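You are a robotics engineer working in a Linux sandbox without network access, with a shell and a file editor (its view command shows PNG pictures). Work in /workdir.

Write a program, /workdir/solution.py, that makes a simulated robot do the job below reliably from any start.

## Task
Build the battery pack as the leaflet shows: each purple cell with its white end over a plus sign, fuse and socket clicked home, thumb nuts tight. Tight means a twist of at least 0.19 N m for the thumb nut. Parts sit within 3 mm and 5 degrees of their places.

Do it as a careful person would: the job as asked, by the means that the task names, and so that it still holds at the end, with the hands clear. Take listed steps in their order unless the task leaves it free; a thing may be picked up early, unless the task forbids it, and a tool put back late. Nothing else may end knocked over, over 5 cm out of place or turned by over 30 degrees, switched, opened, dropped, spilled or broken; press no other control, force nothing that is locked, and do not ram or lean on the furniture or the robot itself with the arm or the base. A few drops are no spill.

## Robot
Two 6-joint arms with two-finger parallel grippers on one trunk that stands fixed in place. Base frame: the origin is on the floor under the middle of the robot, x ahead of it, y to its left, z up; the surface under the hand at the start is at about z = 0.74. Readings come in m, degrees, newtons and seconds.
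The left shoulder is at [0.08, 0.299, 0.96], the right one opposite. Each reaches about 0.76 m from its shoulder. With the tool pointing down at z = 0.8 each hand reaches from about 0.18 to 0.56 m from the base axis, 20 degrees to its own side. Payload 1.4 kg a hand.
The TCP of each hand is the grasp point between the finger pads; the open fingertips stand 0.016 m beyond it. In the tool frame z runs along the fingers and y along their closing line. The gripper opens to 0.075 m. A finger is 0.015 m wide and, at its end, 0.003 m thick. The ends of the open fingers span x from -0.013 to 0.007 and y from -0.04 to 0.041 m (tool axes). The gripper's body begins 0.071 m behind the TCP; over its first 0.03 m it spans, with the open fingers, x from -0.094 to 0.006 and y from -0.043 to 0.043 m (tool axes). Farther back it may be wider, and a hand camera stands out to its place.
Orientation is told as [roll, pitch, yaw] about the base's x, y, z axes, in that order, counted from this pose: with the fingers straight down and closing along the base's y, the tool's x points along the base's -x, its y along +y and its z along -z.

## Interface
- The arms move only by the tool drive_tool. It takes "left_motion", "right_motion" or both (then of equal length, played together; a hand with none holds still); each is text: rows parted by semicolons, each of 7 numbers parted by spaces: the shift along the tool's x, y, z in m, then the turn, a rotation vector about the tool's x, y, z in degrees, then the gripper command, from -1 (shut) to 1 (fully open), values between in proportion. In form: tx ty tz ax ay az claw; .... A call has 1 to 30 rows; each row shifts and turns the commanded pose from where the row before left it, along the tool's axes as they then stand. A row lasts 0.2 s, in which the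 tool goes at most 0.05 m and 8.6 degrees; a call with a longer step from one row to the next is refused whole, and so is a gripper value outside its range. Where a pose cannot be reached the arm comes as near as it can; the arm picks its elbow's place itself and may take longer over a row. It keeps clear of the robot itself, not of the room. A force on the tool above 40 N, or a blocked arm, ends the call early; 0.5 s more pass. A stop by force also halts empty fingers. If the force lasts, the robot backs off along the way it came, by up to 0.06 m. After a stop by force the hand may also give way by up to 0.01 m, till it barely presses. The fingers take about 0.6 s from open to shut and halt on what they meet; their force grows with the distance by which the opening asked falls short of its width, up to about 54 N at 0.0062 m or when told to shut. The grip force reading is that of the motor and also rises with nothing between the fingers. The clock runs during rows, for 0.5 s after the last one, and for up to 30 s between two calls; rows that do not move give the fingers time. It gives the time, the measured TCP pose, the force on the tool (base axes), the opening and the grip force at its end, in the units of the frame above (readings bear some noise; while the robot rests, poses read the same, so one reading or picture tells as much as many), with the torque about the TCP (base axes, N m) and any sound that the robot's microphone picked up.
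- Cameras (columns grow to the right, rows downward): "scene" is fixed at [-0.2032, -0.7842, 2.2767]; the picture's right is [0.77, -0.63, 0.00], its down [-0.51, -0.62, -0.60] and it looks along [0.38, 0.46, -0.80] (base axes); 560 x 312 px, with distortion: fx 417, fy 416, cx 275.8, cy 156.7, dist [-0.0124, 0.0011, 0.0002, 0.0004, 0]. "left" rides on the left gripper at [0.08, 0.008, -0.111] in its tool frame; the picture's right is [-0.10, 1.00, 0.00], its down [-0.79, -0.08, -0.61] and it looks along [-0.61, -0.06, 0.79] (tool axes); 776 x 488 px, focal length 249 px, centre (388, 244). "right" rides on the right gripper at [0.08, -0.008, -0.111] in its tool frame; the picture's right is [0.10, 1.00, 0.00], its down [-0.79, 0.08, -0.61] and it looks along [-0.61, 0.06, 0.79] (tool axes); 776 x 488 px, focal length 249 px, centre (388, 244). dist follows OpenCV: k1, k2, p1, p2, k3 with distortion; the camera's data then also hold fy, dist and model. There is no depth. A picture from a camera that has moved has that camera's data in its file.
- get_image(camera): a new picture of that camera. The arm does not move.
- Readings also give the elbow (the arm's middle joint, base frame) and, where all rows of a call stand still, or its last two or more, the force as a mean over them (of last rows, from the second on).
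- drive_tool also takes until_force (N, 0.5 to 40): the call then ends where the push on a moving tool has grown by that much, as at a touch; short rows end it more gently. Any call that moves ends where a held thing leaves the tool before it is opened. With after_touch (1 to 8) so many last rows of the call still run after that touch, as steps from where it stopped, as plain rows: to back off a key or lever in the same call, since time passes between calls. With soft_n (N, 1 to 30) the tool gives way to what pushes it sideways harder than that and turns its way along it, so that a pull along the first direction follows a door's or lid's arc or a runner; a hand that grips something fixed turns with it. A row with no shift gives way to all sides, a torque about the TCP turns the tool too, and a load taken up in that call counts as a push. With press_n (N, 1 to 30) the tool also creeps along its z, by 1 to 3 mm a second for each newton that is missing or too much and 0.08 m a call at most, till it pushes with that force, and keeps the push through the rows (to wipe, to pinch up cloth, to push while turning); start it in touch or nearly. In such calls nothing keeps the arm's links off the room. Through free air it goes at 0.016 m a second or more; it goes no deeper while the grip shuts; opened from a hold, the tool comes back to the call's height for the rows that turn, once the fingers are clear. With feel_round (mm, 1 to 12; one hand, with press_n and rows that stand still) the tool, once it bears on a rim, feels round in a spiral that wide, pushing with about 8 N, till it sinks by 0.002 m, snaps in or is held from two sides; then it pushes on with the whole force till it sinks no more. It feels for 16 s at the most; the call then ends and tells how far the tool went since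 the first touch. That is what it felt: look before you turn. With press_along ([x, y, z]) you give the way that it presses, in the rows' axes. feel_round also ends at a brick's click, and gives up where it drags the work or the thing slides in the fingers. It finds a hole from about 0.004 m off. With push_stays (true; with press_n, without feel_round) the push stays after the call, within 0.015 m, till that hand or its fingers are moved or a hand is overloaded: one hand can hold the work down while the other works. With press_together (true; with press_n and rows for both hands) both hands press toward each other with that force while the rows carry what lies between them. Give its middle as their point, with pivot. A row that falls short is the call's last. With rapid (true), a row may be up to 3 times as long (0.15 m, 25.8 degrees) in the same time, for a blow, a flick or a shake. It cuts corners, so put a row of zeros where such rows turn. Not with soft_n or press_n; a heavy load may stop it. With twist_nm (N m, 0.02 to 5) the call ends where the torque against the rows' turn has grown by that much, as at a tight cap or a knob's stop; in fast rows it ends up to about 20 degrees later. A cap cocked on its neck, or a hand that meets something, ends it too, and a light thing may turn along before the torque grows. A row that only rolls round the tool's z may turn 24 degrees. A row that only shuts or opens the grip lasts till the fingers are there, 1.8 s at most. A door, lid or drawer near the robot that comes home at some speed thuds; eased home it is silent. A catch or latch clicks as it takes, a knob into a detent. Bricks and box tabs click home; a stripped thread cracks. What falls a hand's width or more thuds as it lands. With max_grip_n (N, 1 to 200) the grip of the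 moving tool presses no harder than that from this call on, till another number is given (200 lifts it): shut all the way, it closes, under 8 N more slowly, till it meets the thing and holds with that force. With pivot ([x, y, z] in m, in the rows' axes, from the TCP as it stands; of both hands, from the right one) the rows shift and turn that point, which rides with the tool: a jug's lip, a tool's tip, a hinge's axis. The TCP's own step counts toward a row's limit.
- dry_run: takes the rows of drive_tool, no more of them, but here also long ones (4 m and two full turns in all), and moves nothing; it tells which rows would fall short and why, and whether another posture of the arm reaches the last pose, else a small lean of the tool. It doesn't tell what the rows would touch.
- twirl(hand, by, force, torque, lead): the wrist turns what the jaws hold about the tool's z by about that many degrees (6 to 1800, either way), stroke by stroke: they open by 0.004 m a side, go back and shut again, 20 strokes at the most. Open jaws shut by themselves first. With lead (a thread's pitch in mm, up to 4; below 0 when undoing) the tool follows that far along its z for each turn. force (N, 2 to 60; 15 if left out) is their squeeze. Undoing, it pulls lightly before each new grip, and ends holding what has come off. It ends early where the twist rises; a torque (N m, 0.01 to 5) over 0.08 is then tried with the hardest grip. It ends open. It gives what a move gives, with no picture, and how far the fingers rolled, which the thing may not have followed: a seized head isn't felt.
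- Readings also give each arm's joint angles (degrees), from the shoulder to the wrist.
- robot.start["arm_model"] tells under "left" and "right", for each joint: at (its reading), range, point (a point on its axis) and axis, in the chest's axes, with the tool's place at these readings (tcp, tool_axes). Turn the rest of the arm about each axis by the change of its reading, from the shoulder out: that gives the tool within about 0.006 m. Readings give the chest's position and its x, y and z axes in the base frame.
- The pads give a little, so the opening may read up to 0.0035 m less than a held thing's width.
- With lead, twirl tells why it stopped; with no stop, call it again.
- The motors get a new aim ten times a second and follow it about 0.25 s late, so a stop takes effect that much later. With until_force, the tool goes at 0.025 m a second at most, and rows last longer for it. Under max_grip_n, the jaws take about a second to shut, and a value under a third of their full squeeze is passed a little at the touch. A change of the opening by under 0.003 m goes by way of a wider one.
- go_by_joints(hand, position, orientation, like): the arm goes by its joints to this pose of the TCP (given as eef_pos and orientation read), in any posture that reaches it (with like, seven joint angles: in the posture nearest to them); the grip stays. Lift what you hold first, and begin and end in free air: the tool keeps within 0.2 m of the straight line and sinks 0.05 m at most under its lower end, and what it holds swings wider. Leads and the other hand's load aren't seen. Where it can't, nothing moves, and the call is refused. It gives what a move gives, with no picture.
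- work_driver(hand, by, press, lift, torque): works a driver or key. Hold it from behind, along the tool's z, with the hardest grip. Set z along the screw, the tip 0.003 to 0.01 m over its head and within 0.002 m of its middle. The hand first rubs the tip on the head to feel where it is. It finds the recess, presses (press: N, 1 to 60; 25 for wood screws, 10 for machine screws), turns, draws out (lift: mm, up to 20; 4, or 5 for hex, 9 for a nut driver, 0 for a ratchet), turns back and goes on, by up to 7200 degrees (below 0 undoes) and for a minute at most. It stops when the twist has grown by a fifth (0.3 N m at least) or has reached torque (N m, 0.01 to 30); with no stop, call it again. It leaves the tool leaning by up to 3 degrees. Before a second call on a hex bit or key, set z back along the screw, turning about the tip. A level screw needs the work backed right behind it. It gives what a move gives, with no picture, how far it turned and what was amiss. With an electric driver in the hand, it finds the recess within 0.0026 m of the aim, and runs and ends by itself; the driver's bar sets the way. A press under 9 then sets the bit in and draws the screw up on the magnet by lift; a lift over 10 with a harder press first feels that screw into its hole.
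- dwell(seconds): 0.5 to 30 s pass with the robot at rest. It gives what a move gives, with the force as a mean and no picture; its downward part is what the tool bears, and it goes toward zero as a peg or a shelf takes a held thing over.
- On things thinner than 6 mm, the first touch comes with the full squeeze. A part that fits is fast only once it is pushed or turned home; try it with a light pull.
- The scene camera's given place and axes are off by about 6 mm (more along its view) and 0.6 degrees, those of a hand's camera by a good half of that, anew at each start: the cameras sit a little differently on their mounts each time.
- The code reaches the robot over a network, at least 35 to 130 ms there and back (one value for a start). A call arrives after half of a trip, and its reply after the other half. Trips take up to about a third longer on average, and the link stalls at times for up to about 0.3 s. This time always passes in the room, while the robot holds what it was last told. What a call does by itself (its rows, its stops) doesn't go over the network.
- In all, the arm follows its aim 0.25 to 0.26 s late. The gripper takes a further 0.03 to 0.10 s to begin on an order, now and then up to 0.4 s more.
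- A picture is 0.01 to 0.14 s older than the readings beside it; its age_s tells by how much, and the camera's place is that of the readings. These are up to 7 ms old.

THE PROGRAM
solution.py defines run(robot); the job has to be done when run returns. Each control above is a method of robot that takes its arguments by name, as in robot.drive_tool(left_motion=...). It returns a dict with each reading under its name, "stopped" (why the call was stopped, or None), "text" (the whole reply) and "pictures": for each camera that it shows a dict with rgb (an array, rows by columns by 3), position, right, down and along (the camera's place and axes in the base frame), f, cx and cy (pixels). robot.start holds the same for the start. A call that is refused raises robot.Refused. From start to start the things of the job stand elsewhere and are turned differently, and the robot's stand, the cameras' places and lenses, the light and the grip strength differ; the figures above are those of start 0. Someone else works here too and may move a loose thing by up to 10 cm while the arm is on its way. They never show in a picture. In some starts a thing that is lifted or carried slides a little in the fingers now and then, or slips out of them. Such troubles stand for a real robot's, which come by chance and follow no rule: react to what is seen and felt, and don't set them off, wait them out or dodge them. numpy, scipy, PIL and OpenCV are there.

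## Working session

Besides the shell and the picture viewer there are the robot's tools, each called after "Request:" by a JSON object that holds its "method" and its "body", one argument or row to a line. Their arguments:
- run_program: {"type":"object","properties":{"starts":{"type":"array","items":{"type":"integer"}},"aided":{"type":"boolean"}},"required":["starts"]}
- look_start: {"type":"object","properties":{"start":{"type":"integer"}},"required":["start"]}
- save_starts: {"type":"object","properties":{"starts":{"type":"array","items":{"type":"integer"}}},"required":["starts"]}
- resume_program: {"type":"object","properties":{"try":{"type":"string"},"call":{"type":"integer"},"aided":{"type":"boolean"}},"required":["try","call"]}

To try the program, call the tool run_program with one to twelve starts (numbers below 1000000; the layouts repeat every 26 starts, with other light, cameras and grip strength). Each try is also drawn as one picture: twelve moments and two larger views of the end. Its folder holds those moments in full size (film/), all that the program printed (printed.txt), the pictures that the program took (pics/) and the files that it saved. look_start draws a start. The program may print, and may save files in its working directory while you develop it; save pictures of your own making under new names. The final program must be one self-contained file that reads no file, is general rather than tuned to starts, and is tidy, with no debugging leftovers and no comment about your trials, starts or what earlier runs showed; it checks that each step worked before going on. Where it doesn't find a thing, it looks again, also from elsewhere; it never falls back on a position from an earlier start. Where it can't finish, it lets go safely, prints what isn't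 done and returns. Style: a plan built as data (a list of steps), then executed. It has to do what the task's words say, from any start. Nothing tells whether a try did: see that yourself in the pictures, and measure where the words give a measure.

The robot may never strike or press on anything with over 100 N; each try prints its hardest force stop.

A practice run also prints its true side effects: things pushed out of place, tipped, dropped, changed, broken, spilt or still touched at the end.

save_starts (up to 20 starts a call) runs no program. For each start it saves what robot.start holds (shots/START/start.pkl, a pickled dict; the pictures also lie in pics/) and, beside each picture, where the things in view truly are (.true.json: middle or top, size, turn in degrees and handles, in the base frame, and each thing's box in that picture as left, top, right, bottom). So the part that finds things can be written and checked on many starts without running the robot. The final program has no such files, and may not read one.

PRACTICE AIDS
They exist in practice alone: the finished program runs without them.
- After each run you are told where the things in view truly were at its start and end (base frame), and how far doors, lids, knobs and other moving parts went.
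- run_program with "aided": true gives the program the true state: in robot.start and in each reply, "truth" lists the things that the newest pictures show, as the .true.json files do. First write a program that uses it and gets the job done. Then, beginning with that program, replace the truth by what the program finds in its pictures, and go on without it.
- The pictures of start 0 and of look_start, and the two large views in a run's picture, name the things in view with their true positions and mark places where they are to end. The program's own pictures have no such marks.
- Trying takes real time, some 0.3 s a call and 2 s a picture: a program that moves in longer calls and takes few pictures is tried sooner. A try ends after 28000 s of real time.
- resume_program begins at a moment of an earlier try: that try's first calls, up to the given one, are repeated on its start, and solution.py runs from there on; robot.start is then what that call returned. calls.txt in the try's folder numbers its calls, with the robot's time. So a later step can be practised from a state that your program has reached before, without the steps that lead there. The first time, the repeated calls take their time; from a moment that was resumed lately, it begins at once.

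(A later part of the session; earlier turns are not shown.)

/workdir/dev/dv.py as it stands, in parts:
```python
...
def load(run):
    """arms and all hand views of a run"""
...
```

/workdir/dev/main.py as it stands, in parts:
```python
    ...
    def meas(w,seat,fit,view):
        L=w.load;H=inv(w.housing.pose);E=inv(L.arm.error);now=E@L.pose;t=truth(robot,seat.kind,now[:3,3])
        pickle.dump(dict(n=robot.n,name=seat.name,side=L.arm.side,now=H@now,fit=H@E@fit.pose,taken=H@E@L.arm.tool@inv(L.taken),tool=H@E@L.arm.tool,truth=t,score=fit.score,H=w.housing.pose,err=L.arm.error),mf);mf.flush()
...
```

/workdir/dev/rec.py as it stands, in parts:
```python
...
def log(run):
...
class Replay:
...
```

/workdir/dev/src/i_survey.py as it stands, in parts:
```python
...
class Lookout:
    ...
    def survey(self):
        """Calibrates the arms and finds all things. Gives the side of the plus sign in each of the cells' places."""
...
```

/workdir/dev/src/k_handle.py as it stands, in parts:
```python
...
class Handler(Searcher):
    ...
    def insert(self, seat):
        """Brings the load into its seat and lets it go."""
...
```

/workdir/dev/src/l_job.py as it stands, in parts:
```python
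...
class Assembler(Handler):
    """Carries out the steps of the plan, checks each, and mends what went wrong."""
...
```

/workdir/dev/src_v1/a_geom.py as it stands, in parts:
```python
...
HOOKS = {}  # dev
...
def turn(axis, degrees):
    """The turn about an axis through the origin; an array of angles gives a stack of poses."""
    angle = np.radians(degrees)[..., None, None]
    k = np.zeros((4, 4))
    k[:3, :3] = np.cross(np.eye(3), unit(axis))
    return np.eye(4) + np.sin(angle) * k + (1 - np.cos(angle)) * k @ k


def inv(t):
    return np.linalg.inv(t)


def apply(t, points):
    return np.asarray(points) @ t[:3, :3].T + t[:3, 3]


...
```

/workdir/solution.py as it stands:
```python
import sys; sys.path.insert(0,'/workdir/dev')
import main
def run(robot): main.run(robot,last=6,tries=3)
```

```bash
cd /workdir/dev/src; cat l_*.py; cd ..; cat s2.py; cat rp.py; cat ed.py; cat lg.sh; cat rs.py
```

```text
from k_handle import *  # dev

# ---------------------------------------------------------------- the job

TRIES = 12


def build_plan(housing, plus_sides):
    """The leaflet's steps, as the seats to fill in their order."""
    seat = functools.partial(Seat, housing)

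    def plate_seat(kind, side, leans, pivot):
        """A plate goes in with one end first, is drawn to the end wall, and then to its side wall."""
        way = np.multiply(((-6, -8, 46, -4.5, 0), (-6, -8, 30.5, -4.5, 0), (-6, 7, 30.5, -4.5, 0), (-6, 5, 14, 0, 0),
                           (4.5, 3, 14, 0, 0), (3, 2, 5, 0, 0), (1, 1, 0, 0, 0)), (side, 1, 1, 1, 1)).tolist()
        return seat(kind.name, kind, (36.4 * side, 40.45, 23.6), 0, 27, 8, grid(0, (0, 2, 4)), leans, pivot, [way])

    def cell_seat(i):
        """A cell goes in with either end first, is drawn to the plate there, and then laid level."""
        way = ((-5, 0, 44, 0, 12), (-5, 0, 31, 0, 12), (4, 0, 31, 0, 12), (4, 0, 25, 0, 2), (2.5, 0, 17, 0, 0), (0.5, 0, 0, 0, 0))
        drops = np.vstack([grid(0, (2, 4, 6, 8, 10)), grid((-2, 2), (5, 8)), grid((-4, 4), 8.5)])
        return seat("cell %d" % (i + 1), CELL, (0, CELL_YS[i], 16.8), 90 - 90 * plus_sides[i], 32, 23, drops,
                    ways=[np.multiply(way, (side, 1, 1, 1, side)).tolist() for side in (1, -1)])

    return [
        plate_seat(BLUE_PLATE, 1, (0, 3, 6, 9, 12), (-2.6, 0, -16)),
        plate_seat(RED_PLATE, -1, (0, 2.5, 5), (-2.6, 0, 6)),
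        *map(cell_seat, (0, 7, 1, 6, 2, 5, 3, 4)),
        seat("bar", BAR, (0, 42.2, 33.4), 0, 15, 6.5, grid(0, (0, 2)), (0, 3, 6, 9), (0, 0, -6.9)),
        seat("fuse", FUSE, (-22.2, -74.4, 25), 0, 11, 6, grid(0, (0, 2, 4, 6)), (0, 3, 6), (0, 0, -10), push=25, snaps=True),
        seat("socket", SOCKET, (-30.8, -103.75, 23.5), 0, 22, 8, grid(0, (0, 3, 6)), (0, 3), push=25, snaps=True),
        seat("board", BOARD, (18, -94.45, 29.5), 0, 10, 4.5, grid(0, (0, 2)), push=4),
        seat("lid", LID, (0, 0, 49), 0, 17, 6.5, grid(0, (0, 2)), (0, 3, 6, 9), (-27, 0, -6.5)),
        *(seat("thumb nut %d" % (i + 1), NUT, (*stud, 59.3), 0, 8, 4, push=6, thread=6.1)
          for i, stud in enumerate(STUDS[[0, 3, 1, 2]]))]


class Assembler(Handler):
    """Carries out the steps of the plan, checks each, and mends what went wrong."""

    def __init__(self, robot):
        super().__init__(robot)
        self.placed, self.current, self.heard = [], None, 0

    @property
    def clicks(self):
        """The clicks since a part was last taken."""
        return sum(arm.clicks for arm in self.arms) - self.heard

    def loose(self):
        return [thing for thing in self.scene.things if thing.kind.holds and thing not in self.placed]

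    def in_the_way(self, thing, reach):
        """The loose things within reach of a thing, the nearest first."""
        gaps = [(thing.distance(apply(other.pose, other.kind.skin[:, :3])).min(), other)
                for other in self.loose() if other is not thing]
        return [other for gap, other in sorted(gaps, key=lambda pair: pair[0]) if gap < reach]

    def next_move(self, seat):
        """The next move toward filling a seat; it may be one that clears something away. None: look first."""
        things = sorted((thing for thing in self.loose() if thing.kind is seat.kind), key=lambda thing: (
            thing is not self.current, np.linalg.norm(thing.place - seat.place)))
        if not things or not things[0].sure:
            self.make_sure(things[0] if things else Thing(seat.kind, seat.pose))
            return None
        things = things[:1 if things[0] is self.current else 4]
        blockers = [other for other in self.in_the_way(things[0], 2.5) if other.place[2] > things[0].place[2] + 4
                    and np.linalg.norm(tipped_by(other.kind, other.pose, other.kind.rests[0])) > 0.08]
        if not blockers:
            try:
                return plan_move(self.scene, self.arms, things, seat)
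            except Crowded:
                blockers = self.in_the_way(things[0], 45)
        for blocker in blockers:
            with contextlib.suppress(Trouble):
                return plan_move(self.scene, self.arms, [blocker])
        things[0].sure = False
        raise Trouble("the %s can't be reached" % seat.kind.name)

    def fetch(self, seat):
        """Gets a part for the seat into a hand, in a grasp with which it can be put in; unless it lies there already."""
        for _ in range(12):
            thing = self.current
            if thing and thing.kind is seat.kind and thing.sure and thing.failures % 2 and seat.holds(thing.pose):
                return thing
            move = self.next_move(seat)
            if move and not move.thing.sure:
                self.make_sure(move.thing)
            elif move:
                self.current, self.heard = move.thing, self.heard + self.clicks
                self.take(move)
                if move.spare is None:
                    return move.thing
                self.put_away(move.spare)
        raise Trouble("no grasp takes the %s to its place" % seat.kind.name)

    def is_seated(self, seat, thing):
        """Looks whether a part sits in its seat: from where the hand is and, in doubt, from several sides."""
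        view, left, thing.pose = self.sight_housing(self.working), thing.pose, seat.home(thing.pose)
        fit = locate(self.scene, thing, [view], 1.2, 2, seat.kind in (CELL, SOCKET), 4, 4)
        show("seat %.2f" % fit.score, view, seat.place, 25 + 0.45 * seat.kind.size.max(), [(fit.edges[0], fit.own[0])])  # dev
        log("  seat", fit.score, "miss", *seat.miss(fit.pose), difference(fit.pose, seat.home(fit.pose)) * [1, 1, 1, 57, 57, 57])  # dev
        if seat.holds(fit.pose) and fit.score > FAIR_SCORE + 0.05:
            thing.pose, thing.score = fit.pose, fit.score
            return True
        home, thing.pose = thing.pose, left
        thing.sure = self.look_closely(thing, [home]) > FAIR_SCORE
        log("  seat", thing.score, "miss", *seat.miss(thing.pose), difference(thing.pose, seat.home(thing.pose)) * [1, 1, 1, 57, 57, 57])  # dev
        return seat.holds(thing.pose) and thing.score > FAINT_SCORE

    def bed_in(self, seat, thing):
        """Checks a part that has been left in its seat; presses it if it stands proud or has not clicked home."""
        for force in (25, 38, None) if seat.snaps else (10, 20, None):
            seated = self.is_seated(seat, thing)
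            if self.clicks and (seated or thing.score < FAIR_SCORE) if seat.snaps else seated:
                return
            sideways, height = seat.miss(thing.pose)
            if not force or thing.score < FAINT_SCORE or sideways > 7 or height > seat.entry / 2 + 2:
                raise Trouble("the %s does not sit in its place" % seat.name)
            self.press(thing, force)

    def tighten(self, seat, nut):
        """Screws a nut down till it is tight, and checks that it has come down on the lid."""
        nut.pose, down = seat.pose, copy.copy(seat)
        down.pose = shift(z=-seat.thread) @ seat.pose
        for _ in range(3):
            torque = self.screw_down(nut, nut.place[2] - down.pose[2, 3])
            if self.is_seated(down, nut) and torque > TIGHT_NM:
                return
            if down.miss(nut.pose)[0] > 5.5 or nut.score < FAINT_SCORE:
                raise Trouble("the %s has come off its stud" % seat.name)
        raise Stuck("the %s does not get tight" % seat.name)

    def recover(self):
        """After a trouble: puts away what the hand still holds, or notes where it fell."""
        if self.current:
            self.current.failures += 1
        if self.load and self.load.arm.gap > 0.8:
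            try:
                self.back_off(self.load.arm)
                self.put_away()
            except Trouble:
                self.touch_down()
        if self.load:
            thing = self.load.thing
            self.let_go(min(self.load.arm.gap + 9, FULL_GAP))
            thing.pose, thing.score, thing.sure = pose(thing.place * [1, 1, 0]) @ thing.kind.rests[0], 0.0, False

    def fill(self, seat):
        """Does one step of the plan."""
        self.current = None
        for _ in range(TRIES):
            try:
                thing = self.fetch(seat)
                if self.load:
                    self.insert(seat)
                self.bed_in(seat, thing)
                if seat.thread:
                    self.tighten(seat, thing)
                if seat.kind not in (NUT, *PLATES):
                    thing.pose = seat.home(thing.pose)
                self.placed.append(thing)
                return
            except Trouble as trouble:
                print("%s: %s" % (seat.name, trouble))
                log("TROUBLE", trouble)  # dev
                self.recover()
        raise Stuck("the %s could not be put in" % seat.name)


def run(robot):
    assembler, plan = Assembler(robot), None
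    try:
        plus_sides = assembler.survey()
        plan = build_plan(assembler.housing.pose, plus_sides)
        for seat in plan:
            assembler.fill(seat)
        print("The battery pack is built.")
    except (Trouble, Stuck, robot.Refused) as reason:
        undone = ", ".join(seat.name for seat in plan[len(assembler.placed):]) if plan else "all steps"
        print("Stopped, as %s. Not done: %s." % (reason, undone))
    with contextlib.suppress(Trouble, robot.Refused):
        assembler.recover()
        assembler.park()
from wrap import *
from k_handle import *
import traceback
def begin(robot,cls):
    """fresh start, or the state of the checkpoint named in resume.json"""
    n=0;path=None
    if robot.start['clock']>1:
        R=json.load(open('/workdir/dev/resume.json'));path=min(list(R)[::-1],key=lambda f:round(abs(R[f]-robot.start["clock"]),1));n=int(path.split('ck_')[1].split('_')[0])
    robot=Recorder(robot,n);install(robot)
    if not path: w=cls(robot);w.survey();w.done={};return w
    w=load_state(path,robot);w.__class__=cls
    for a in w.arms: a.robot=robot;a.read(robot.start)
    return w
def run(robot):
    w=begin(robot,Handler)
    try:
      for seat in SEATS[:14]+SEATS[14:15]:
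        seat.housing=w.housing
        if seat.name in w.done: continue
        checkpoint(w,seat.name)
        th=min([t for t in w.scene.things if t.kind is seat.kind and t not in w.done.values()],key=lambda t:np.linalg.norm(t.place-seat.place))
        for k in range(5):
            try:
                if th.score<.75 or th.kind in(SOCKET,FUSE,BOARD): w.inspect(th)
                m=plan_move(w.scene,w.arms,th,seat);w.take(m)
                if m.spare is not None: w.set_down(m.spare);th.score=.8;continue
                w.insert(seat);w.check_seat(m.arm,seat,th);break
            except Trouble as e:
                log('TROUBLE',e)
                if w.load: raise
        w.done[seat.name]=th
    except Exception: log(traceback.format_exc());print(traceback.format_exc()[-300:])
    checkpoint(w,'end')
"""replay helper: replay(run, module, patch) runs the module's run() on the recorded replies"""
from wrap import *
import rec,importlib,tempfile
def replay(run,module,stop=None):
    R=rec.Replay(run,stop);d='/tmp/rp';os.makedirs(d,exist_ok=True);os.system('rm -rf /tmp/rp/*');os.chdir(d)
    try: importlib.import_module(module).run(R)
    except rec.End: pass
    os.chdir('/workdir/dev')
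def tile(view,centre,half,fit,label,size=400):
    im,proj=crop(view,np.array(centre,float),half,size)
    for e,at in ([(fit.edges[0],fit.pose)] if fit else []):
        for p,w,d,ok in zip(proj(apply(at,e.points)),e.weight,e.misses(at),e.tints_agree(at,[(0,0)]).all(1)[0]):
            cv2.circle(im,tuple((p*16).astype(int)),20,(0,255,0) if w>.3 and abs(d)<.7 else (255,0,255),-1,cv2.LINE_AA,4)
            if not ok: cv2.circle(im,tuple((p*16).astype(int)),60,(255,0,0),1,cv2.LINE_AA,4)
    cv2.putText(im,label,(3,14),0,.5,(255,255,0),1,cv2.LINE_AA);return im
def sub(f,a,b,n=1):
    f=f if '.' in f else __import__('glob').glob('/workdir/dev/src/%s_*.py'%f)[0]
    s=open(f).read();assert s.count(a)>=1,(f,a);open(f,'w').write(s.replace(a,b) if n==0 else s.replace(a,b,n))
def between(f,a,b,new):
    f=f if '.' in f else __import__('glob').glob('/workdir/dev/src/%s_*.py'%f)[0]
    s=open(f).read();i=s.index(a);j=s.index(b,i) if b else len(s);open(f,'w').write(s[:i]+new+s[j:])
#!/bin/bash
# lg.sh RUN [from] [to] [level]: compact log; level 0 = steps, 1 = + two-space lines, 2 = all
f=$(ls -d /workdir/runs/$1*| head -1)/log.txt
awk -v a=${2:-0} -v b=${3:-99999} -v l=${4:-1} '{n=$1+0; if ($1 !~ /^[0-9]+$/) {print; next} if (n<a||n>b) next; s=substr($0,length($1)+2); if (l<2 && s ~ /^    / && s !~ /TEXT/) next; if (l<1 && s ~ /^  /) next; print}' $f | sed -E 's/array//g; s/ +/ /g; s/\. / /g; s/\.\]/]/g; s/\[ /[/g; s/-0 /0 /g; s/TEXT (stopped[^|]*)\| \[.stopped[^]]*\]/\1/; s/; the commanded pose[^|]*//; s/stopped in row ([0-9]+) \((.)[a-z]* hand\)/stop r\1\2/; s/the force on the tool changed by as much as was asked/touch/' | cut -c1-${W:-190}
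"""python rs.py RUN [label]: registers the checkpoints of a run for resuming"""
import sys,json,os,glob
from rec import folder
f='/workdir/dev/resume.json';R=json.load(open(f)) if os.path.exists(f) else {};d=folder(sys.argv[1]);T={int(l.split()[0]):float(l.split()[1]) for l in open(d+'/calls.txt') if l[0].isdigit()}
for p in sorted(glob.glob(d+'/ck_*.pkl'),key=lambda p:int(p.split('ck_')[1].split('_')[0])):
    n=int(p.split('ck_')[1].split('_')[0])
    if n in T and (len(sys.argv)<3 or any(a in p for a in sys.argv[2:])): R.pop(p,0);R[p]=T[n];print(os.path.basename(p)[3:-4],end=' ')
json.dump(R,open(f,'w'))
```

```bash
cd /workdir/dev; cat > build.py <<'EOF'
"""python build.py [out]: concatenates src/a..l without the dev lines"""
import glob,re,sys
HEAD='''"""Builds the battery pack of the leaflet.

The hand cameras first survey the bench; their sightings of the housing calibrate both arms. Each part is then found
by fitting its shape to the pictures. The plan is a list of seats in the leaflet's order. For each, a grasp is chosen
(by way of a spare place if one grasp can't do it), the part is measured in the fingers, put in, and checked.
"""
'''
parts=[]
for f in sorted(glob.glob('/workdir/dev/src/?_*.py')):
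    parts.append(''.join(l for l in open(f) if not l.rstrip().endswith('# dev')).strip('\n'))
s=HEAD+'\n'+'\n\n\n'.join(parts)+'\n'
s=re.sub(r'\n{4,}','\n\n\n',s)
open(sys.argv[1] if len(sys.argv)>1 else '/workdir/solution.py','w').write(s)
print(len(s.split('\n')),'lines; longest',max(map(len,s.split('\n'))))
EOF
python build.py /tmp/sol.py; python -m pyflakes /tmp/sol.py 2>&1 | head; cat > /workdir/dev/stub.sh <<'EOF'
#!/bin/bash
# stub.sh "args": writes the dev stub
printf 'import sys; sys.path.insert(0,"/workdir/dev")\nimport main\ndef run(robot): main.run(robot,%s)\n' "$1" > /workdir/solution.py
EOF
chmod +x stub.sh; cat /tmp/d1.py; cat wrap.py; cat rec.py; ls /workdir/runs | tail -8; df -h /workdir | tail -1
```

```text
2468 lines; longest 130
python3.13: No module named pyflakes
from wrap import *
from l_job import *
import rec,j1
w=load_state(states('029_start3')[-1]);a=w.arms[0];S=w.scene
print('goal',a.goal,a.tool[:3,3],a.tool[:3,2].round(2))
for h in (0,55,100,145,220):
    j=S.raised(a,a.goal,h);T=a.tool_at(j);P=apply(T,hand_points(75)[:,:3]);hh=S.heights[S.area.cells(P)];i=(P[:,2]-hh).argmin()
    print(h,T[:3,3],S.clearance(T,hand_points(75),floor=30),P[i],hh[i])
im=cv2.applyColorMap(np.clip(S.heights*.8,0,255).astype(np.uint8),cv2.COLORMAP_JET)[::-1,::-1]
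for t in S.things:
    c=S.area.cells(t.place);im[len(S.area.x)-1-c[0],len(S.area.y)-1-c[1]]=255
im=cv2.resize(im,None,fx=4,fy=4,interpolation=cv2.INTER_NEAREST)
sc=cv2.resize(cv2.imread('/workdir/runs/029_start3/pics/000_scene.png'),(1016,566))
cv2.imwrite('/workdir/v/a.png',np.vstack([im,sc[:,:im.shape[1]]]))
D=j1.data('029_start5');K,R=D['left']
for r in R:
    if r[0] in(227,228): print(r[0]+1,r[1][[0,4,8,9,10,-1]].round(),K.forward(r[1][9])[:3,3],r[2])
"""dev wrapper: recording, checkpoints, overlays"""
import os;os.environ.setdefault('OMP_NUM_THREADS','1');os.environ.setdefault('OPENBLAS_NUM_THREADS','1')
import sys; sys.path[:0]=['/workdir/dev/src','/workdir/dev']
import pickle,time,glob,json,io
import numpy as np,cv2
cv2.setNumThreads(1)
import a_geom,e_parts,c_vision
from a_geom import *
from rec import Recorder,folder
np.set_printoptions(suppress=True,precision=1,linewidth=200,legacy='1.25')
KINDS={k.name:k for k in vars(e_parts).values() if isinstance(k,e_parts.Kind)}
class P(pickle.Pickler):
    def persistent_id(s,o):
        if isinstance(o,e_parts.Kind): return o.name
        if type(o).__name__ in('Recorder','Replay'): return 'robot'
        if isinstance(o,c_vision.View): return 'none'
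class U(pickle.Unpickler):
    def persistent_load(s,i): return s.robot if i=='robot' else None if i=='none' else KINDS[i]
def load_state(path,robot=None):
    u=U(open(path,'rb'));u.robot=robot;w=u.load()
    import b_arm
    for a in w.arms:
        m=a.model;m.low,m.high=b_arm.JOINT_LOW.copy(),b_arm.JOINT_HIGH.copy();(m.low if a.side=='left' else m.high)[0]=-a.sign*b_arm.INWARD_SWING
        for k,v in dict(astray=False,clicks=0).items(): a.__dict__.setdefault(k,v)
    return w
def states(run): return sorted(glob.glob(folder(run)+'/ck_*.pkl'),key=lambda f:int(f.split('ck_')[1].split('_')[0]))
def crop(v,c,half,size=300):
    e=v.camera[:3,3];z=unit(c-e);x=unit(np.cross(z,v.camera[:3,1]));y=np.cross(z,x);d=np.linalg.norm(c-e)
    g=(np.arange(size)+.5)/size*2-1
    px=v.project(c+half*g[None,:,None]*x+half*g[:,None,None]*y).astype('f')
    def proj(Q):
        Q=Q-e;Q=Q*d/(Q@z)[...,None];return np.stack([(Q@x/half+1)*size/2-.5,(Q@y/half+1)*size/2-.5],-1)
    return np.ascontiguousarray(cv2.remap(v.rgb,px[...,0],px[...,1],cv2.INTER_CUBIC)),proj
def install(robot,verbose=False):
    t0=time.time();os.makedirs('dbg',exist_ok=True);out=open('log.txt','w');count=[0]
    def fmt(a): return ' '.join('%.2f'%x if isinstance(x,(float,np.floating)) else str(x) for x in a)
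    def log(*a): out.write('%d %s\n'%(robot.n,fmt(a)));out.flush()
    def show(label,view,centre,half,fits):
        im,proj=crop(view,np.array(centre,float),half,400)
        for k,(e,at) in enumerate(fits):
            if len(e.points):
                for p,w,d in zip(proj(apply(at,e.points)),e.weight,e.misses(at)):
                    if np.abs(p).max()<1000: cv2.circle(im,tuple((p*16).astype(int)),10,((0,255,0),(0,255,255))[k%2] if w>.3 and abs(d)<.7 else (255,0,255),-1,cv2.LINE_AA,4)
        cv2.putText(im,'%d %s'%(robot.n,label),(3,14),0,.5,(255,255,0),1,cv2.LINE_AA);count[0]+=1
        cv2.imwrite('dbg/%04d_%03d.jpg'%(robot.n,count[0]),im[...,::-1],[1,92])
    def checkpoint(state,label):
        P(open('ck_%d_%s.pkl'%(robot.n,label.replace(' ','')),'wb')).dump(state);log('=====',label,'t',int(time.time()-t0),'cpu',int(time.process_time()))
    a_geom.HOOKS.update(log=log,show=show,checkpoint=checkpoint)
    if verbose: a_geom.HOOKS['note']=log
import pickle,numpy as np,cv2,glob,os,time
class Recorder:
    """logs calls and replies (pictures by number) so that a run can be replayed offline"""
    def __init__(s,robot,n0=0):
        s._r=robot;s.start=robot.start;s.Refused=robot.Refused;s.f=open('rec.pkl','wb');s.n=n0;s._dump('start',{},robot.start);s.truth=robot.start.get('truth')
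    def _dump(s,name,kw,r):
        r=dict(r)
        if r.get('pictures'): r['pictures']={k:{**p,'rgb':s.n if name!='start' else cv2.imencode('.png',p['rgb'])[1]} for k,p in r['pictures'].items()}
        pickle.dump((name,kw,r),s.f);s.f.flush()
    def __getattr__(s,name):
        def call(**kw):
            r=getattr(s._r,name)(**kw);s.n+=1;s._dump(name,kw,r);s.last=r
            if r.get('truth'): s.truth=r['truth']
            return r
        return call
def folder(run): return sorted(glob.glob('/workdir/runs/%s*'%run))[0] if not os.path.isdir(run) else run
def log(run):
    L=[];f=open(folder(run)+'/rec.pkl','rb')
    try:
        while 1: L.append(pickle.load(f))
    except (EOFError,pickle.UnpicklingError): pass
    F=sorted(glob.glob(folder(run)+'/pics/*.png'),key=lambda f:int(os.path.basename(f).split('_')[0]));G=[l for l in L if l[0]=='get_image']
    F=[f for f in F if not os.path.basename(f).startswith('000_')];F=F[len(F)-len(G):] if len(F)>len(G) else F
    for l,f in zip(G,F): l[2]['pictures'][l[1]['camera']]['rgb']=f
    for k,p in L[0][2].get('pictures',{}).items():
        if isinstance(p['rgb'],int): p['rgb']=folder(run)+'/pics/000_%s.png'%k
    return L
def fill(run,r):
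    r=dict(r)
    if r.get('pictures'): r['pictures']={k:{**p,'rgb':np.ascontiguousarray(cv2.imread(p['rgb'])[...,::-1]) if isinstance(p['rgb'],str) else cv2.imdecode(p['rgb'],1)} for k,p in r['pictures'].items()}
    return r
class End(BaseException): pass
class Replay:
    class Refused(Exception): pass
    def __init__(s,run,stop=None): s.run=run;s.L=log(run);s.start=fill(run,s.L[0][2]);s.n=0;s.stop=stop
    def __getattr__(s,name):
        def call(**kw):
            k=s.n+1
            if name=='get_image':
                while k<len(s.L) and s.L[k][0]!=name: k+=1
            elif k<len(s.L) and s.L[k][0]=='get_image': return s.last
            if k>=len(s.L) or (s.stop and k>s.stop): raise End()
            s.n=k;r=fill(s.run,s.L[k][2])
            if name!='get_image': s.last=r
            return r
        return call
027_start7
028_start7
029_start3
029_start5
029_start6
029_start7
029_start8
029_start9
/dev/vda        252G  3.0G   79G   4% /
```

```bash
cd /workdir/dev; cp /tmp/d1.py d1.py; python d1.py; ./lg.sh 029_start3 80 200 1 | head -40
```

```text
goal [-36.7  45.   57.1  41.5 -26.5 -34. ] [534.4  17.  138.3] [ 0.7  0.1 -0.8]
0 [535.7  17.2 135.7] [15.] [546.9 -22.  120. ] 0.0
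55 [535.7  17.2 135.7] [15.] [546.9 -22.  120. ] 0.0
100 [535.7  17.2 135.7] [15.] [546.9 -22.  120. ] 0.0
145 [535.7  17.2 144.9] [15.] [546.9 -22.  129.2] 0.0
220 [535.7  17.2 220. ] [15.] [546.9 -22.  204.3] 0.0
229 [[ -7.  -4. 134.  42. -14. -69.]
 [ -5.  -4. 133.  45.  -8. -46.]
 [ -3.  -5. 132.  49.  -0. -17.]
 [ -3.  -5. 132.  50.   1. -10.]
 [ -2.  -5. 132.  51.   3.  -3.]
 [  4.  -8. 128.  64.  30. 102.]] [228.2 279.5  89.3] [ -3.8  -5.  132.1  49.   -0.5 -16.9]
87 H [462.1 -29.9 2 ] 0.44 [(18, 1.15, 0.7), (18, 1.2, 0.77)]
87 found 24 hou0.00 mat0.79 tra0.42 lid0.77 bar0.58 fus0.92 nut0.90 cel0.81 cel0.79 nut0.79 cel0.77 soc0.76 nut0.76 cel0.75 cel0.74 cel0.69 cel0.67 red0.67 boa0.64 cel0.63 blu0.63 nut0.52 ra
87 marks [[0.8199999928474426, 0.9300000071525574, 0.0, 0.0, 0.9800000190734863, 0.9700000286102295, 0.0, 0.05000000074505806], [0.0, 0.17000000178813934, 0.9200000166893005, 0.8299999833106
87 plus [1 1 -1 -1 1 1 -1 -1]
87 ===== blue plate t 158 cpu 37
94 match blue plate 0.63 -> [0.72] [-1.1 -0.1 0.6 -0.2 0.2 -0.1]
94 plan first 0.03 last 1.01 direct 1.07
94 move blue plate [543 280 22] left w 5.20 open 19.20 skew 0 cost 0.03 joints [-4 56 51 69 -7 -91] direct
102 TROUBLE there is no free way for the left arm
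109 plan first 0.37 last 1.01 direct 1.37
109 move blue plate [455 255 16] left w 5.20 open 19.20 skew 0 cost 0.26 joints [-11 40 82 57 -14 -97] direct
121 line-up 1.54 1.41 release [0 0 2 0 0 -0] 13.20
130 inserted 3.23 2.00 [0.1 1.8 0.7 0.3 0.5 -0.2]
133 seat 0.50 miss 0.45 0.01 [0.2 0.1 0 0 0 -0.2]
139 match blue plate 0.72 -> [0.67] [-0.4 -0.8 -1.2 -0.2 -1.5 0 ]
139 seat 0.67 miss 1.24 1.79 [-0.3 1 1.5 0.2 -0.9 -0.1]
139 truth (([504., 8., 26]), 90.0, 0) seat [498.2 10.8 25.6]
139 ===== red plate t 244 cpu 43
139 TROUBLE there is no free way for the left arm
139 TROUBLE there is no free way for the left arm
139 TROUBLE there is no free way for the left arm
139 STUCK the red plate could not be put in
139 Traceback (most recent call last):
 File "/workdir/dev/main.py", line 42, in run
 w.park();print('done')
 ~~~~~~^^
 File "/workdir/dev/src/i_survey.py", line 49, in park
 self.go(arm, arm.joints_for(tool_pose((230, 470 * arm.sign, 230), 40 * arm.sign)))
 ~~~~~~~^^^^^^^^^^^^^^^^^^^^^^^^^^^^^^^^^^^^^^^^^^^^^^^^^^^^^^^^^^^^^^^^^^^^^^^^^^^
 File "/workdir/dev/src/i_survey.py", line 43, in go
 if not arm.follow(self.scene.way(arm, joints, points, skip), 36):
 ~~~~~~~~~~~~~~^^^^^^^^^^^^^^^^^^^^^^^^^^^
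 File "/workdir/dev/src/g_scene.py", line 123, in way
 raise Trouble("there is no free way for the %s arm" % arm.side)
g_scene.Trouble: there is no free way for the left arm

139 ===== end t 244 cpu 43
139 mem 202
```

View /workdir/v/a.png

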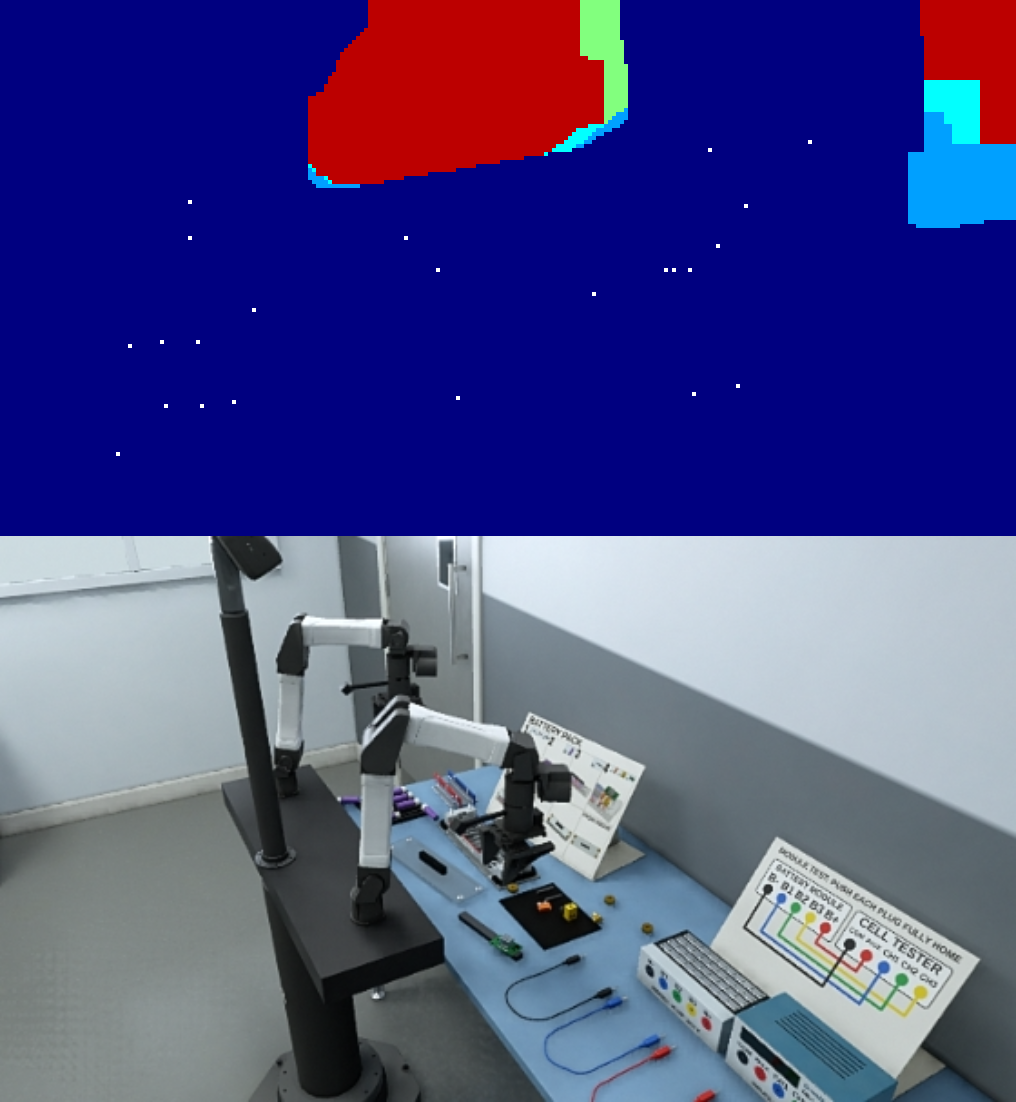

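```bash
cd /workdir/dev; cat > d2.py <<'EOF'
import rp,wrap,sys
from wrap import *
import i_survey,l_job,rec
np.set_printoptions(precision=2)
a_geom.HOOKS['note']=lambda *a:print(*a)
a_geom.HOOKS['log']=lambda *a:print(*a)
R=rec.Replay(sys.argv[1]);w=l_job.Assembler(R)
old=i_survey.spot_housing;V=[]
def sp(views):
    V[:]=views;return old(views)
i_survey.spot_housing=sp
try: w.survey()
except Exception as e: print('E',e,R.n)
import hfit
print([(v.arm.side,v.camera[:3,3].round()) for v in V], V[0].arm.balance)
ims=[cv2.resize(v.rgb,None,fx=.5,fy=.5,interpolation=cv2.INTER_AREA) for v in V[:12]]
cv2.imwrite('/workdir/v/a.png',np.vstack([np.hstack(ims[i:i+3]) for i in range(0,12,3)])[...,::-1])
EOF
python d2.py 029_start6; python - <<'EOF'
import json,glob,numpy as np
for s in range(13):
    f=glob.glob('/workdir/shots/%d/pics/*scene*.true.json'%s)
    if not f: continue
    T=json.load(open(f[0]));T=T if isinstance(T,list) else T.get('things',T)
    print(s,[(round(t['centre'][2]*1000-740),round(t.get('yaw',0) or 0),round(t.get('tilt',0) or 0)) for t in T if 'cell' in t['name'] and 'test' not in t['name']])
EOF
```

```text
   spot [(0.78, 450, array([467.,  65.,  -6.])), (0.74, 450, array([458.,  62.,  -5.])), (0.77, 450, array([462.,  62.,  -5.]))]
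   spot [(0.2, 450, array([460.,  -6., -11.])), (0.13, 359, array([552., 270.,   9.])), (0.14, 424, array([570., 271.,   5.]))]
   spot [(0.2, 450, array([460.,  -6., -11.])), (0.13, 359, array([552., 270.,   9.])), (0.14, 424, array([570., 271.,   5.]))]
   spot [(0.2, 450, array([460.,  -6., -11.])), (0.13, 340, array([537., 296.,   7.])), (0.13, 359, array([552., 270.,   9.]))]
E the housing was not found 73
[('right', array([ 190., -488.,  317.])), ('right', array([ 289., -490.,  304.])), ('right', array([ 291., -300.,  306.])), ('right', array([ 187., -298.,  316.])), ('right', array([ 194., -119.,  315.])), ('right', array([ 295., -117.,  305.])), ('right', array([ 361., -490.,  282.])), ('right', array([ 366., -487.,  252.])), ('right', array([ 368., -299.,  251.])), ('right', array([ 363., -300.,  280.])), ('right', array([ 365., -118.,  282.])), ('right', array([ 371., -121.,  250.])), ('right', array([ 363., -426.,  282.])), ('right', array([ 368., -425.,  252.])), ('right', array([ 369., -239.,  251.])), ('right', array([ 365., -237.,  282.])), ('right', array([368., -56., 280.])), ('right', array([372., -56., 251.])), ('right', array([ 362., -555.,  282.])), ('right', array([ 368., -552.,  250.])), ('right', array([ 367., -361.,  252.])), ('right', array([ 363., -362.,  281.])), ('right', array([ 365., -186.,  280.])), ('right', array([ 370., -185.,  252.]))] [0.91 0.98 1.01]
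0 [(13, -82, 0), (13, -82, 0), (13, -82, 0), (9, 147, 0), (13, -82, 0), (13, -82, 0), (13, -82, 0), (9, -112, 101)]
1 [(13, -86, 0), (13, -86, 0), (13, -86, 0), (9, -45, 0), (13, -86, 0), (13, -86, 0), (13, -86, 0), (13, -86, 0)]
2 [(13, -93, 0), (13, -93, 0), (13, -93, 0), (14, 149, 9), (9, -92, 0), (13, -93, 0), (13, -93, 0), (9, -19, 0)]
3 [(13, -87, 0), (13, -87, 0), (13, -87, 0), (13, 7, 7), (13, 55, 7), (13, -87, 0), (13, -87, 0), (13, -87, 0)]
4 [(13, -90, 0), (13, -90, 0), (13, -90, 0), (9, 45, 0), (16, -122, 0), (13, -90, 0), (13, -90, 0), (13, -90, 0)]
5 [(13, -82, 0), (13, -82, 0), (13, -82, 0), (9, -163, 0), (13, -19, 9), (13, -82, 0), (13, -82, 0), (13, -82, 0)]
6 [(13, -90, 0), (13, -90, 0), (13, -90, 0), (9, 94, 0), (13, 32, 9), (13, -90, 0), (13, -90, 0), (9, 117, 0)]
7 [(13, 89, 1), (13, -92, 0), (13, -92, 0), (13, -92, 0), (9, -167, 0), (13, -92, 0), (13, -92, 0), (13, -92, 0)]
8 [(13, -85, 0), (13, -85, 0), (13, -85, 0), (13, -85, 0), (13, 48, 10), (13, -85, 0), (13, -85, 0), (13, -85, 0)]
9 [(13, -12, 8), (13, -92, 0), (13, -92, 0), (9, -149, 0), (9, 179, 0), (13, -92, 0), (13, -92, 0), (13, -92, 0)]
10 [(13, -87, 0), (13, -87, 0), (13, -87, 0), (14, -13, 9), (13, 29, 9), (13, -87, 0), (13, -87, 0), (9, -101, 0)]
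11 [(13, -93, 0), (13, -93, 0), (13, -93, 0), (9, -7, 0), (9, -90, 0), (13, -93, 0), (13, -93, 0), (13, -93, 0)]
12 [(13, -90, 0), (13, -90, 0), (13, -90, 0), (9, -20, 0), (13, -90, 0), (13, -90, 0), (13, -90, 0), (13, -90, 0)]
```

View /workdir/v/a.png

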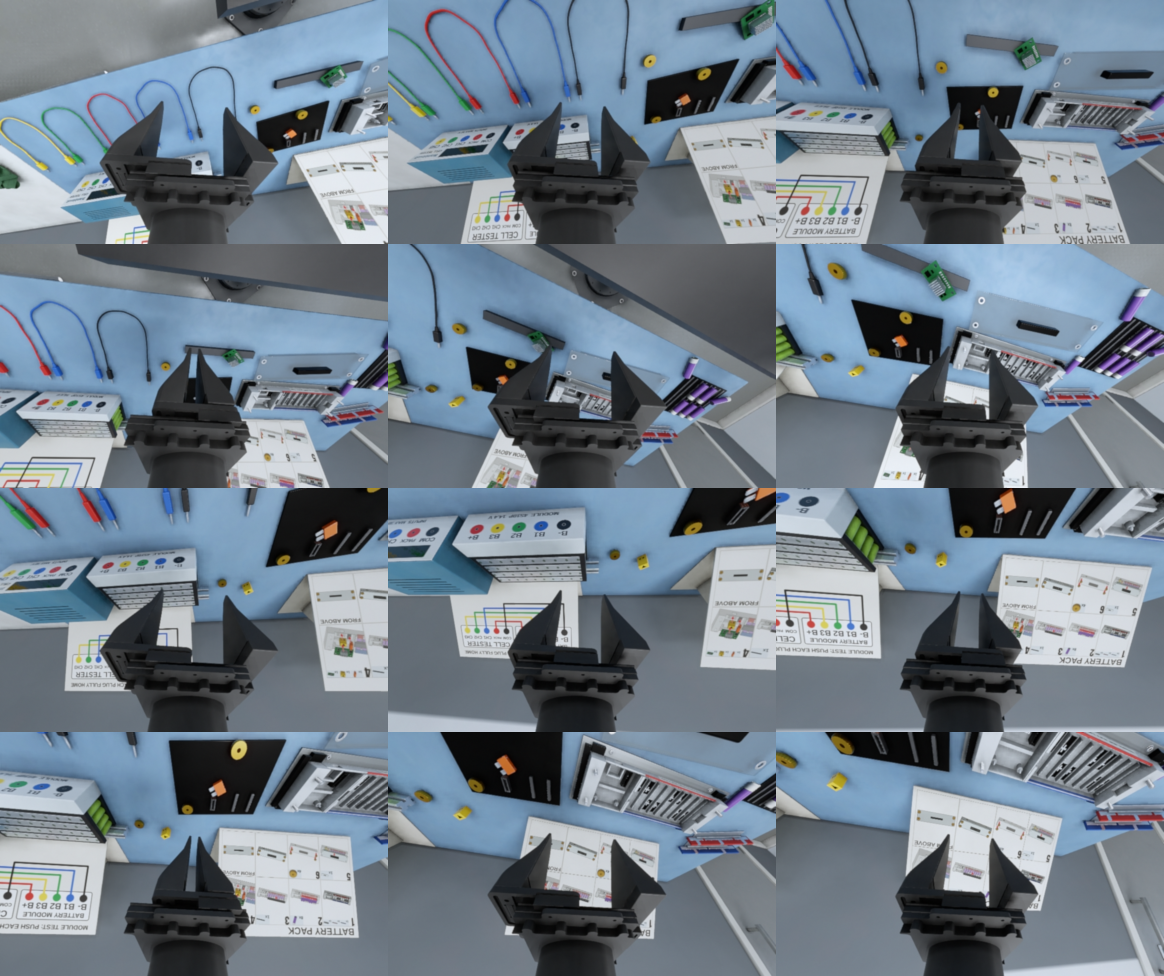

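```bash
cd /workdir/dev; cat > me.py <<'EOF'
"""python me.py RUN...: in-hand errors against truth (housing frame)"""
from wrap import *
import rec,collections
rows=collections.defaultdict(list)
for run in sys.argv[1:]:
  for d in sorted(glob.glob('/workdir/runs/%s*'%run)):
    if not os.path.exists(d+'/meas.pkl'): continue
    L=rec.log(d);T=[t for l in L for t in (l[2].get('truth') or []) if 'housing' in t['name'] or 'jig' in t['name']]
    if not T: continue
    h=[t for t in T if 'jig' in t['name']] or T;h=h[0];c=np.array(h['centre'])*1e3;yaw=(h['yaw']+45)%90-45
    f=open(d+'/meas.pkl','rb')
    try:
      while 1:
        m=pickle.load(f)
        if m['truth'] is None: continue
        t=turn(Z,-yaw)[:3,:3]@(m['truth'][0]-[c[0],c[1],2]);k=m['name'].split()[-1] if 'plate' in m['name'] else m['name'].split()[0]
        rows[k].append(np.r_[[m[q][:3,3]-t for q in('now','fit','taken')]].ravel().tolist()+[m['score'],int(d.split('start')[1]),m['n']])
    except EOFError: pass
print(h)
for k,r in rows.items():
    r=np.array(r);r=r[np.abs(r[:,:3]).max(1)<15];print(k,len(r),'now|fit|taken mean',r[:,:9].mean(0),'sd',r[:,:9].std(0))
    for s in sorted(set(r[:,10])): q=r[r[:,10]==s];print('   ',int(s),len(q),q[:,:9].mean(0),q[:,:9].std(0))
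EOF
python me.py 029; for s in 5 7 8 9; do ./lg.sh 029_start$s 0 9999 2 | grep -E "hover|gap .* of|move" | cut -c1-110 | awk '{printf "%s ", $0; if ($2=="gap") print ""}' | sed -E 's/ w [0-9.]+ open/ o/; s/skew.*joints//' | cut -c1-220; done
```

```text
92 move blue plate [522 330 21] left o 19.20  [-6 50 64 63 0 90] direct 114 hover 0.50 198 [-0.4 1.8 -1 0.1 0.1 0.2] 118 gap 4.50 of 5.20 
149 move red plate [480 336 22] left o 19.20  [10 45 75 58 0 -75] direct 152 hover 0.72 238 [1.4 0 -1.1 -0.2 -0.4 0.1] 156 gap 4.50 of 5.20 
200 move cell [331 176 9] left o 32.40  [-28 26 113 33 6 45] direct 203 hover 0.81 104 [-0.6 -1.2 -2 0 0 0.1] 207 gap 17.00 of 18.40 
236 move cell [323 299 13] left o 32.40  [0 21 120 29 -1 -8] [400 265 9] 239 hover 0.80 104 [2.1 0.2 -1.2 0 0 0.3] 243 gap 20.70 of 18.40 
250 move cell [400 265 9] left o 32.40  [1 32 104 42 0 -92] direct 253 hover 0.75 91 [1.7 5.6 -1.3 0 0 -0.3] 257 gap 17.00 of 18.40 
271 move cell [252 246 13] left o 32.40  [-11 21 124 40 3 -19] direct 274 hover 0.72 104 [-2 -0.7 0.1 0 0 -0.1] 278 gap 16.60 of 18.40 
305 move cell [317 341 13] left o 32.40  [8 21 120 29 0 0] [415 265 9] 314 hover 0.82 104 [-0.1 -0.1 -1.8 0 0 -0.4] 318 gap 20.80 of 18.40 
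325 move cell [415 265 9] left o 32.40  [3 39 93 48 7 -70] direct 328 hover 0.70 94 [0.9 4.3 -1.5 0 0 -0.8] 332 gap 16.70 of 18.40 
92 move blue plate [534 161 22] left o 19.20  [-7 61 43 78 30 92] direct 95 hover 0.51 205 [0.1 -0.6 -0.7 0 0 0.2] 99 gap 3.90 of 5.20 
129 move red plate [490 168 22] left o 19.20  [-13 48 68 63 15 85] direct 132 hover 0.83 245 [0.2 -0.7 -0.7 0.2 0.8 0.1] 136 gap 4.50 of 5.20 
161 move cell [375 97 13] right o 32.40  [51 68 33 72 5 51] direct 165 hover 0.87 103 [2.6 -0.5 -0.6 0 0 0.1] 171 gap 20.90 of 18.40 
180 move cell [375 97 13] right o 32.40  [51 67 33 71 5 51] direct 184 hover 0.85 103 [2.9 -0.3 -1.3 0 0 0 ] 188 gap 16.80 of 18.40 
205 move cell [377 140 13] left o 32.40  [-29 26 114 19 -10 -27] [245 -45 209 hover 0.87 104 [0.9 -0.3 -0.6 0 0 0.1] 213 gap 16.60 of 18.40 
223 move cell [245 -45 9] right o 32.40  [57 35 98 44 -1 -16] direct 228 hover 0.76 91 [-1.5 1.2 0.1 0 0 0.2] 232 gap 16.90 of 18.40 
246 move cell [295 101 13] right o 32.40  [56 60 50 67 -1 57] direct 249 hover 0.82 104 [0.2 0.7 -0.7 0 0 -0.1] 253 gap 16.80 of 18.40 
267 move cell [407 223 13] left o 32.40  [-13 27 113 18 -5 -14] direct 271 hover 0.80 88 [0.5 0.4 -0.3 0 0 -0.2] 275 gap 16.80 of 18.40 
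92 move blue plate [544 94 22] right o 19.20  [33 71 27 54 -29 -44] direct 138 hover 0.30 207 [-2.8 -0.1 -1.2 0.2 0.4 -0.2] 
93 move blue plate [592 202 21] left o 19.20  [2 73 24 81 47 87] direct 96 hover 0.47 212 [-0.7 -2.5 -1.3 -0.2 0.7 0 ] 100 gap 4.00 of 5.20 
133 move red plate [548 198 21] left o 19.20  [-7 57 50 68 24 79] direct 136 hover 0.85 198 [0.3 0.3 -0.3 0 0.8 0.4] 140 gap 4.30 of 5.20 
172 move cell [424 55 9] right o 32.40  [44 65 38 74 6 102] direct 176 hover 0.84 103 [0 -1 -2.8 0 0 0.4] 180 gap 16.90 of 18.40 
194 move cell [357 160 13] left o 32.40  [-23 27 112 28 -4 -21] [405 10 9 198 hover 0.87 104 [1.7 -0.6 -1.7 0 0 -0.2] 202 gap 20.80 of 18.40 
209 move cell [405 10 9] right o 32.40  [46 55 59 59 -8 -68] direct 213 hover 0.82 91 [-2.9 2.8 -1.1 0 0 0.2] 217 gap 17.20 of 18.40 
231 move cell [440 198 13] left o 32.40  [-14 32 103 23 -3 -12] direct 235 hover 0.88 103 [1.3 2.6 -1.3 0 0 -1 ] 239 gap 16.70 of 18.40 
253 move cell [471 308 14] left o 32.40  [7 56 59 82 21 111] direct 256 hover 0.82 91 [-2.1 -0.2 -0.2 0.1 0 0.6] 260 gap 16.70 of 18.40 Traceback (most recent call last):
  File "/workdir/dev/me.py", line 19, in <module>
    print(h)
          ^
NameError: name 'h' is not defined
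```

```bash
cd /workdir/dev; python - <<'EOF'
import rec,json
L=rec.log('029_start7');print({t['name'] for l in L for t in (l[2].get('truth') or [])})
for l in L:
    T=[t for t in (l[2].get('truth') or []) if 'case' in t['name'] or 'pack' in t['name'] or 'fixture' in t['name'] or 'box' in t['name'] or 'hold' in t['name']]
    if T: print(T);break
EOF
```

```text
{'hold-down bar', 'thumb nut', 'contact plate', 'control board', 'battery cell', 'output socket', 'fuse', 'pack lid'}
[{'name': 'hold-down bar', 'centre': [0.274, -0.416, 0.747], 'size': [0.192, 0.02, 0.014], 'yaw': 81.0, 'tilt': 0, 'foot_top_z': [0.74, 0.754]}, {'name': 'pack lid', 'centre': [0.332, -0.112, 0.759], 'size': [0.312, 0.087, 0.038], 'yaw': -90.0, 'tilt': 0, 'foot_top_z': [0.74, 0.777]}]
```

```bash
cd /workdir/dev; cat > me.py <<'EOF'
"""python me.py RUN...: in-hand errors against truth (housing frame; xy offsets per start are my frame's)"""
from wrap import *
import rec,collections
rows=collections.defaultdict(list)
for run in sys.argv[1:]:
  for d in sorted(glob.glob('/workdir/runs/%s*'%run)):
    if not os.path.exists(d+'/meas.pkl'): continue
    f=open(d+'/meas.pkl','rb')
    try:
      while 1:
        m=pickle.load(f)
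        if m['truth'] is None: continue
        t=apply(inv(m['H']),m['truth'][0]);k=m['name'].split()[-1] if 'plate' in m['name'] else m['name'].split()[0]
        rows[k].append(np.r_[[m[q][:3,3]-t for q in('now','fit','taken')]].ravel().tolist()+[m['score'],int(d.split('start')[1]),m['n']])
    except EOFError: pass
for k,r in rows.items():
    r=np.array(r);r=r[np.abs(r[:,:3]).max(1)<25];print(k,len(r),'now|fit|taken z mean',r[:,2:9:3].mean(0),'sd',r[:,2:9:3].std(0))
    for s in sorted(set(r[:,10])): q=r[r[:,10]==s];print('   ',int(s),len(q),q[:,:9].mean(0),q[:,:9].std(0))
EOF
python me.py 029
```

```text
plate 22 now|fit|taken z mean [-0.1  0.  -0.1] sd [0.6 0.8 0.7]
    3 2 [-6.2  4.8 -0.2 -5.2  5.7  0.  -6.2  5.2 -0.7] [0.5 0.2 0.5 0.4 0.9 0.3 0.6 0.2 0.4]
    5 5 [-5.9  1.4 -0.  -6.1  1.7  0.5 -5.8  1.7 -0.2] [0.5 0.5 0.6 0.8 0.6 0.5 0.6 1.6 0.9]
    7 7 [-6.7 -5.4  0.4 -6.4 -6.5 -0.1 -6.6 -5.7  0.6] [0.5 0.4 0.2 1.  0.7 0.8 0.4 0.4 0.3]
    9 8 [ -6.4 -11.8  -0.6  -6.4 -12.6  -0.2  -5.9 -12.2  -0.6] [0.4 0.9 0.3 0.9 0.9 0.9 0.4 1.  0.3]
cell 29 now|fit|taken z mean [-0.4 -0.3 -0.2] sd [1.3 1.2 1.8]
    5 9 [-6.3  2.4 -0.3 -7.   1.7 -0.5 -6.5  2.5 -0.2] [1.2 0.7 1.1 0.8 1.3 1.2 1.2 0.7 1.2]
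    7 11 [-7.2 -7.3  0.1 -7.1 -7.7 -0.3 -7.2 -7.2  0.4] [2.7 0.4 1.4 2.3 2.2 1.4 2.3 0.5 2.2]
    9 9 [ -4.9 -12.6  -1.1  -6.  -12.7  -0.2  -4.4 -12.4  -0.9] [2.3 0.9 0.9 1.9 1.5 0.8 1.7 0.9 1.5]
```

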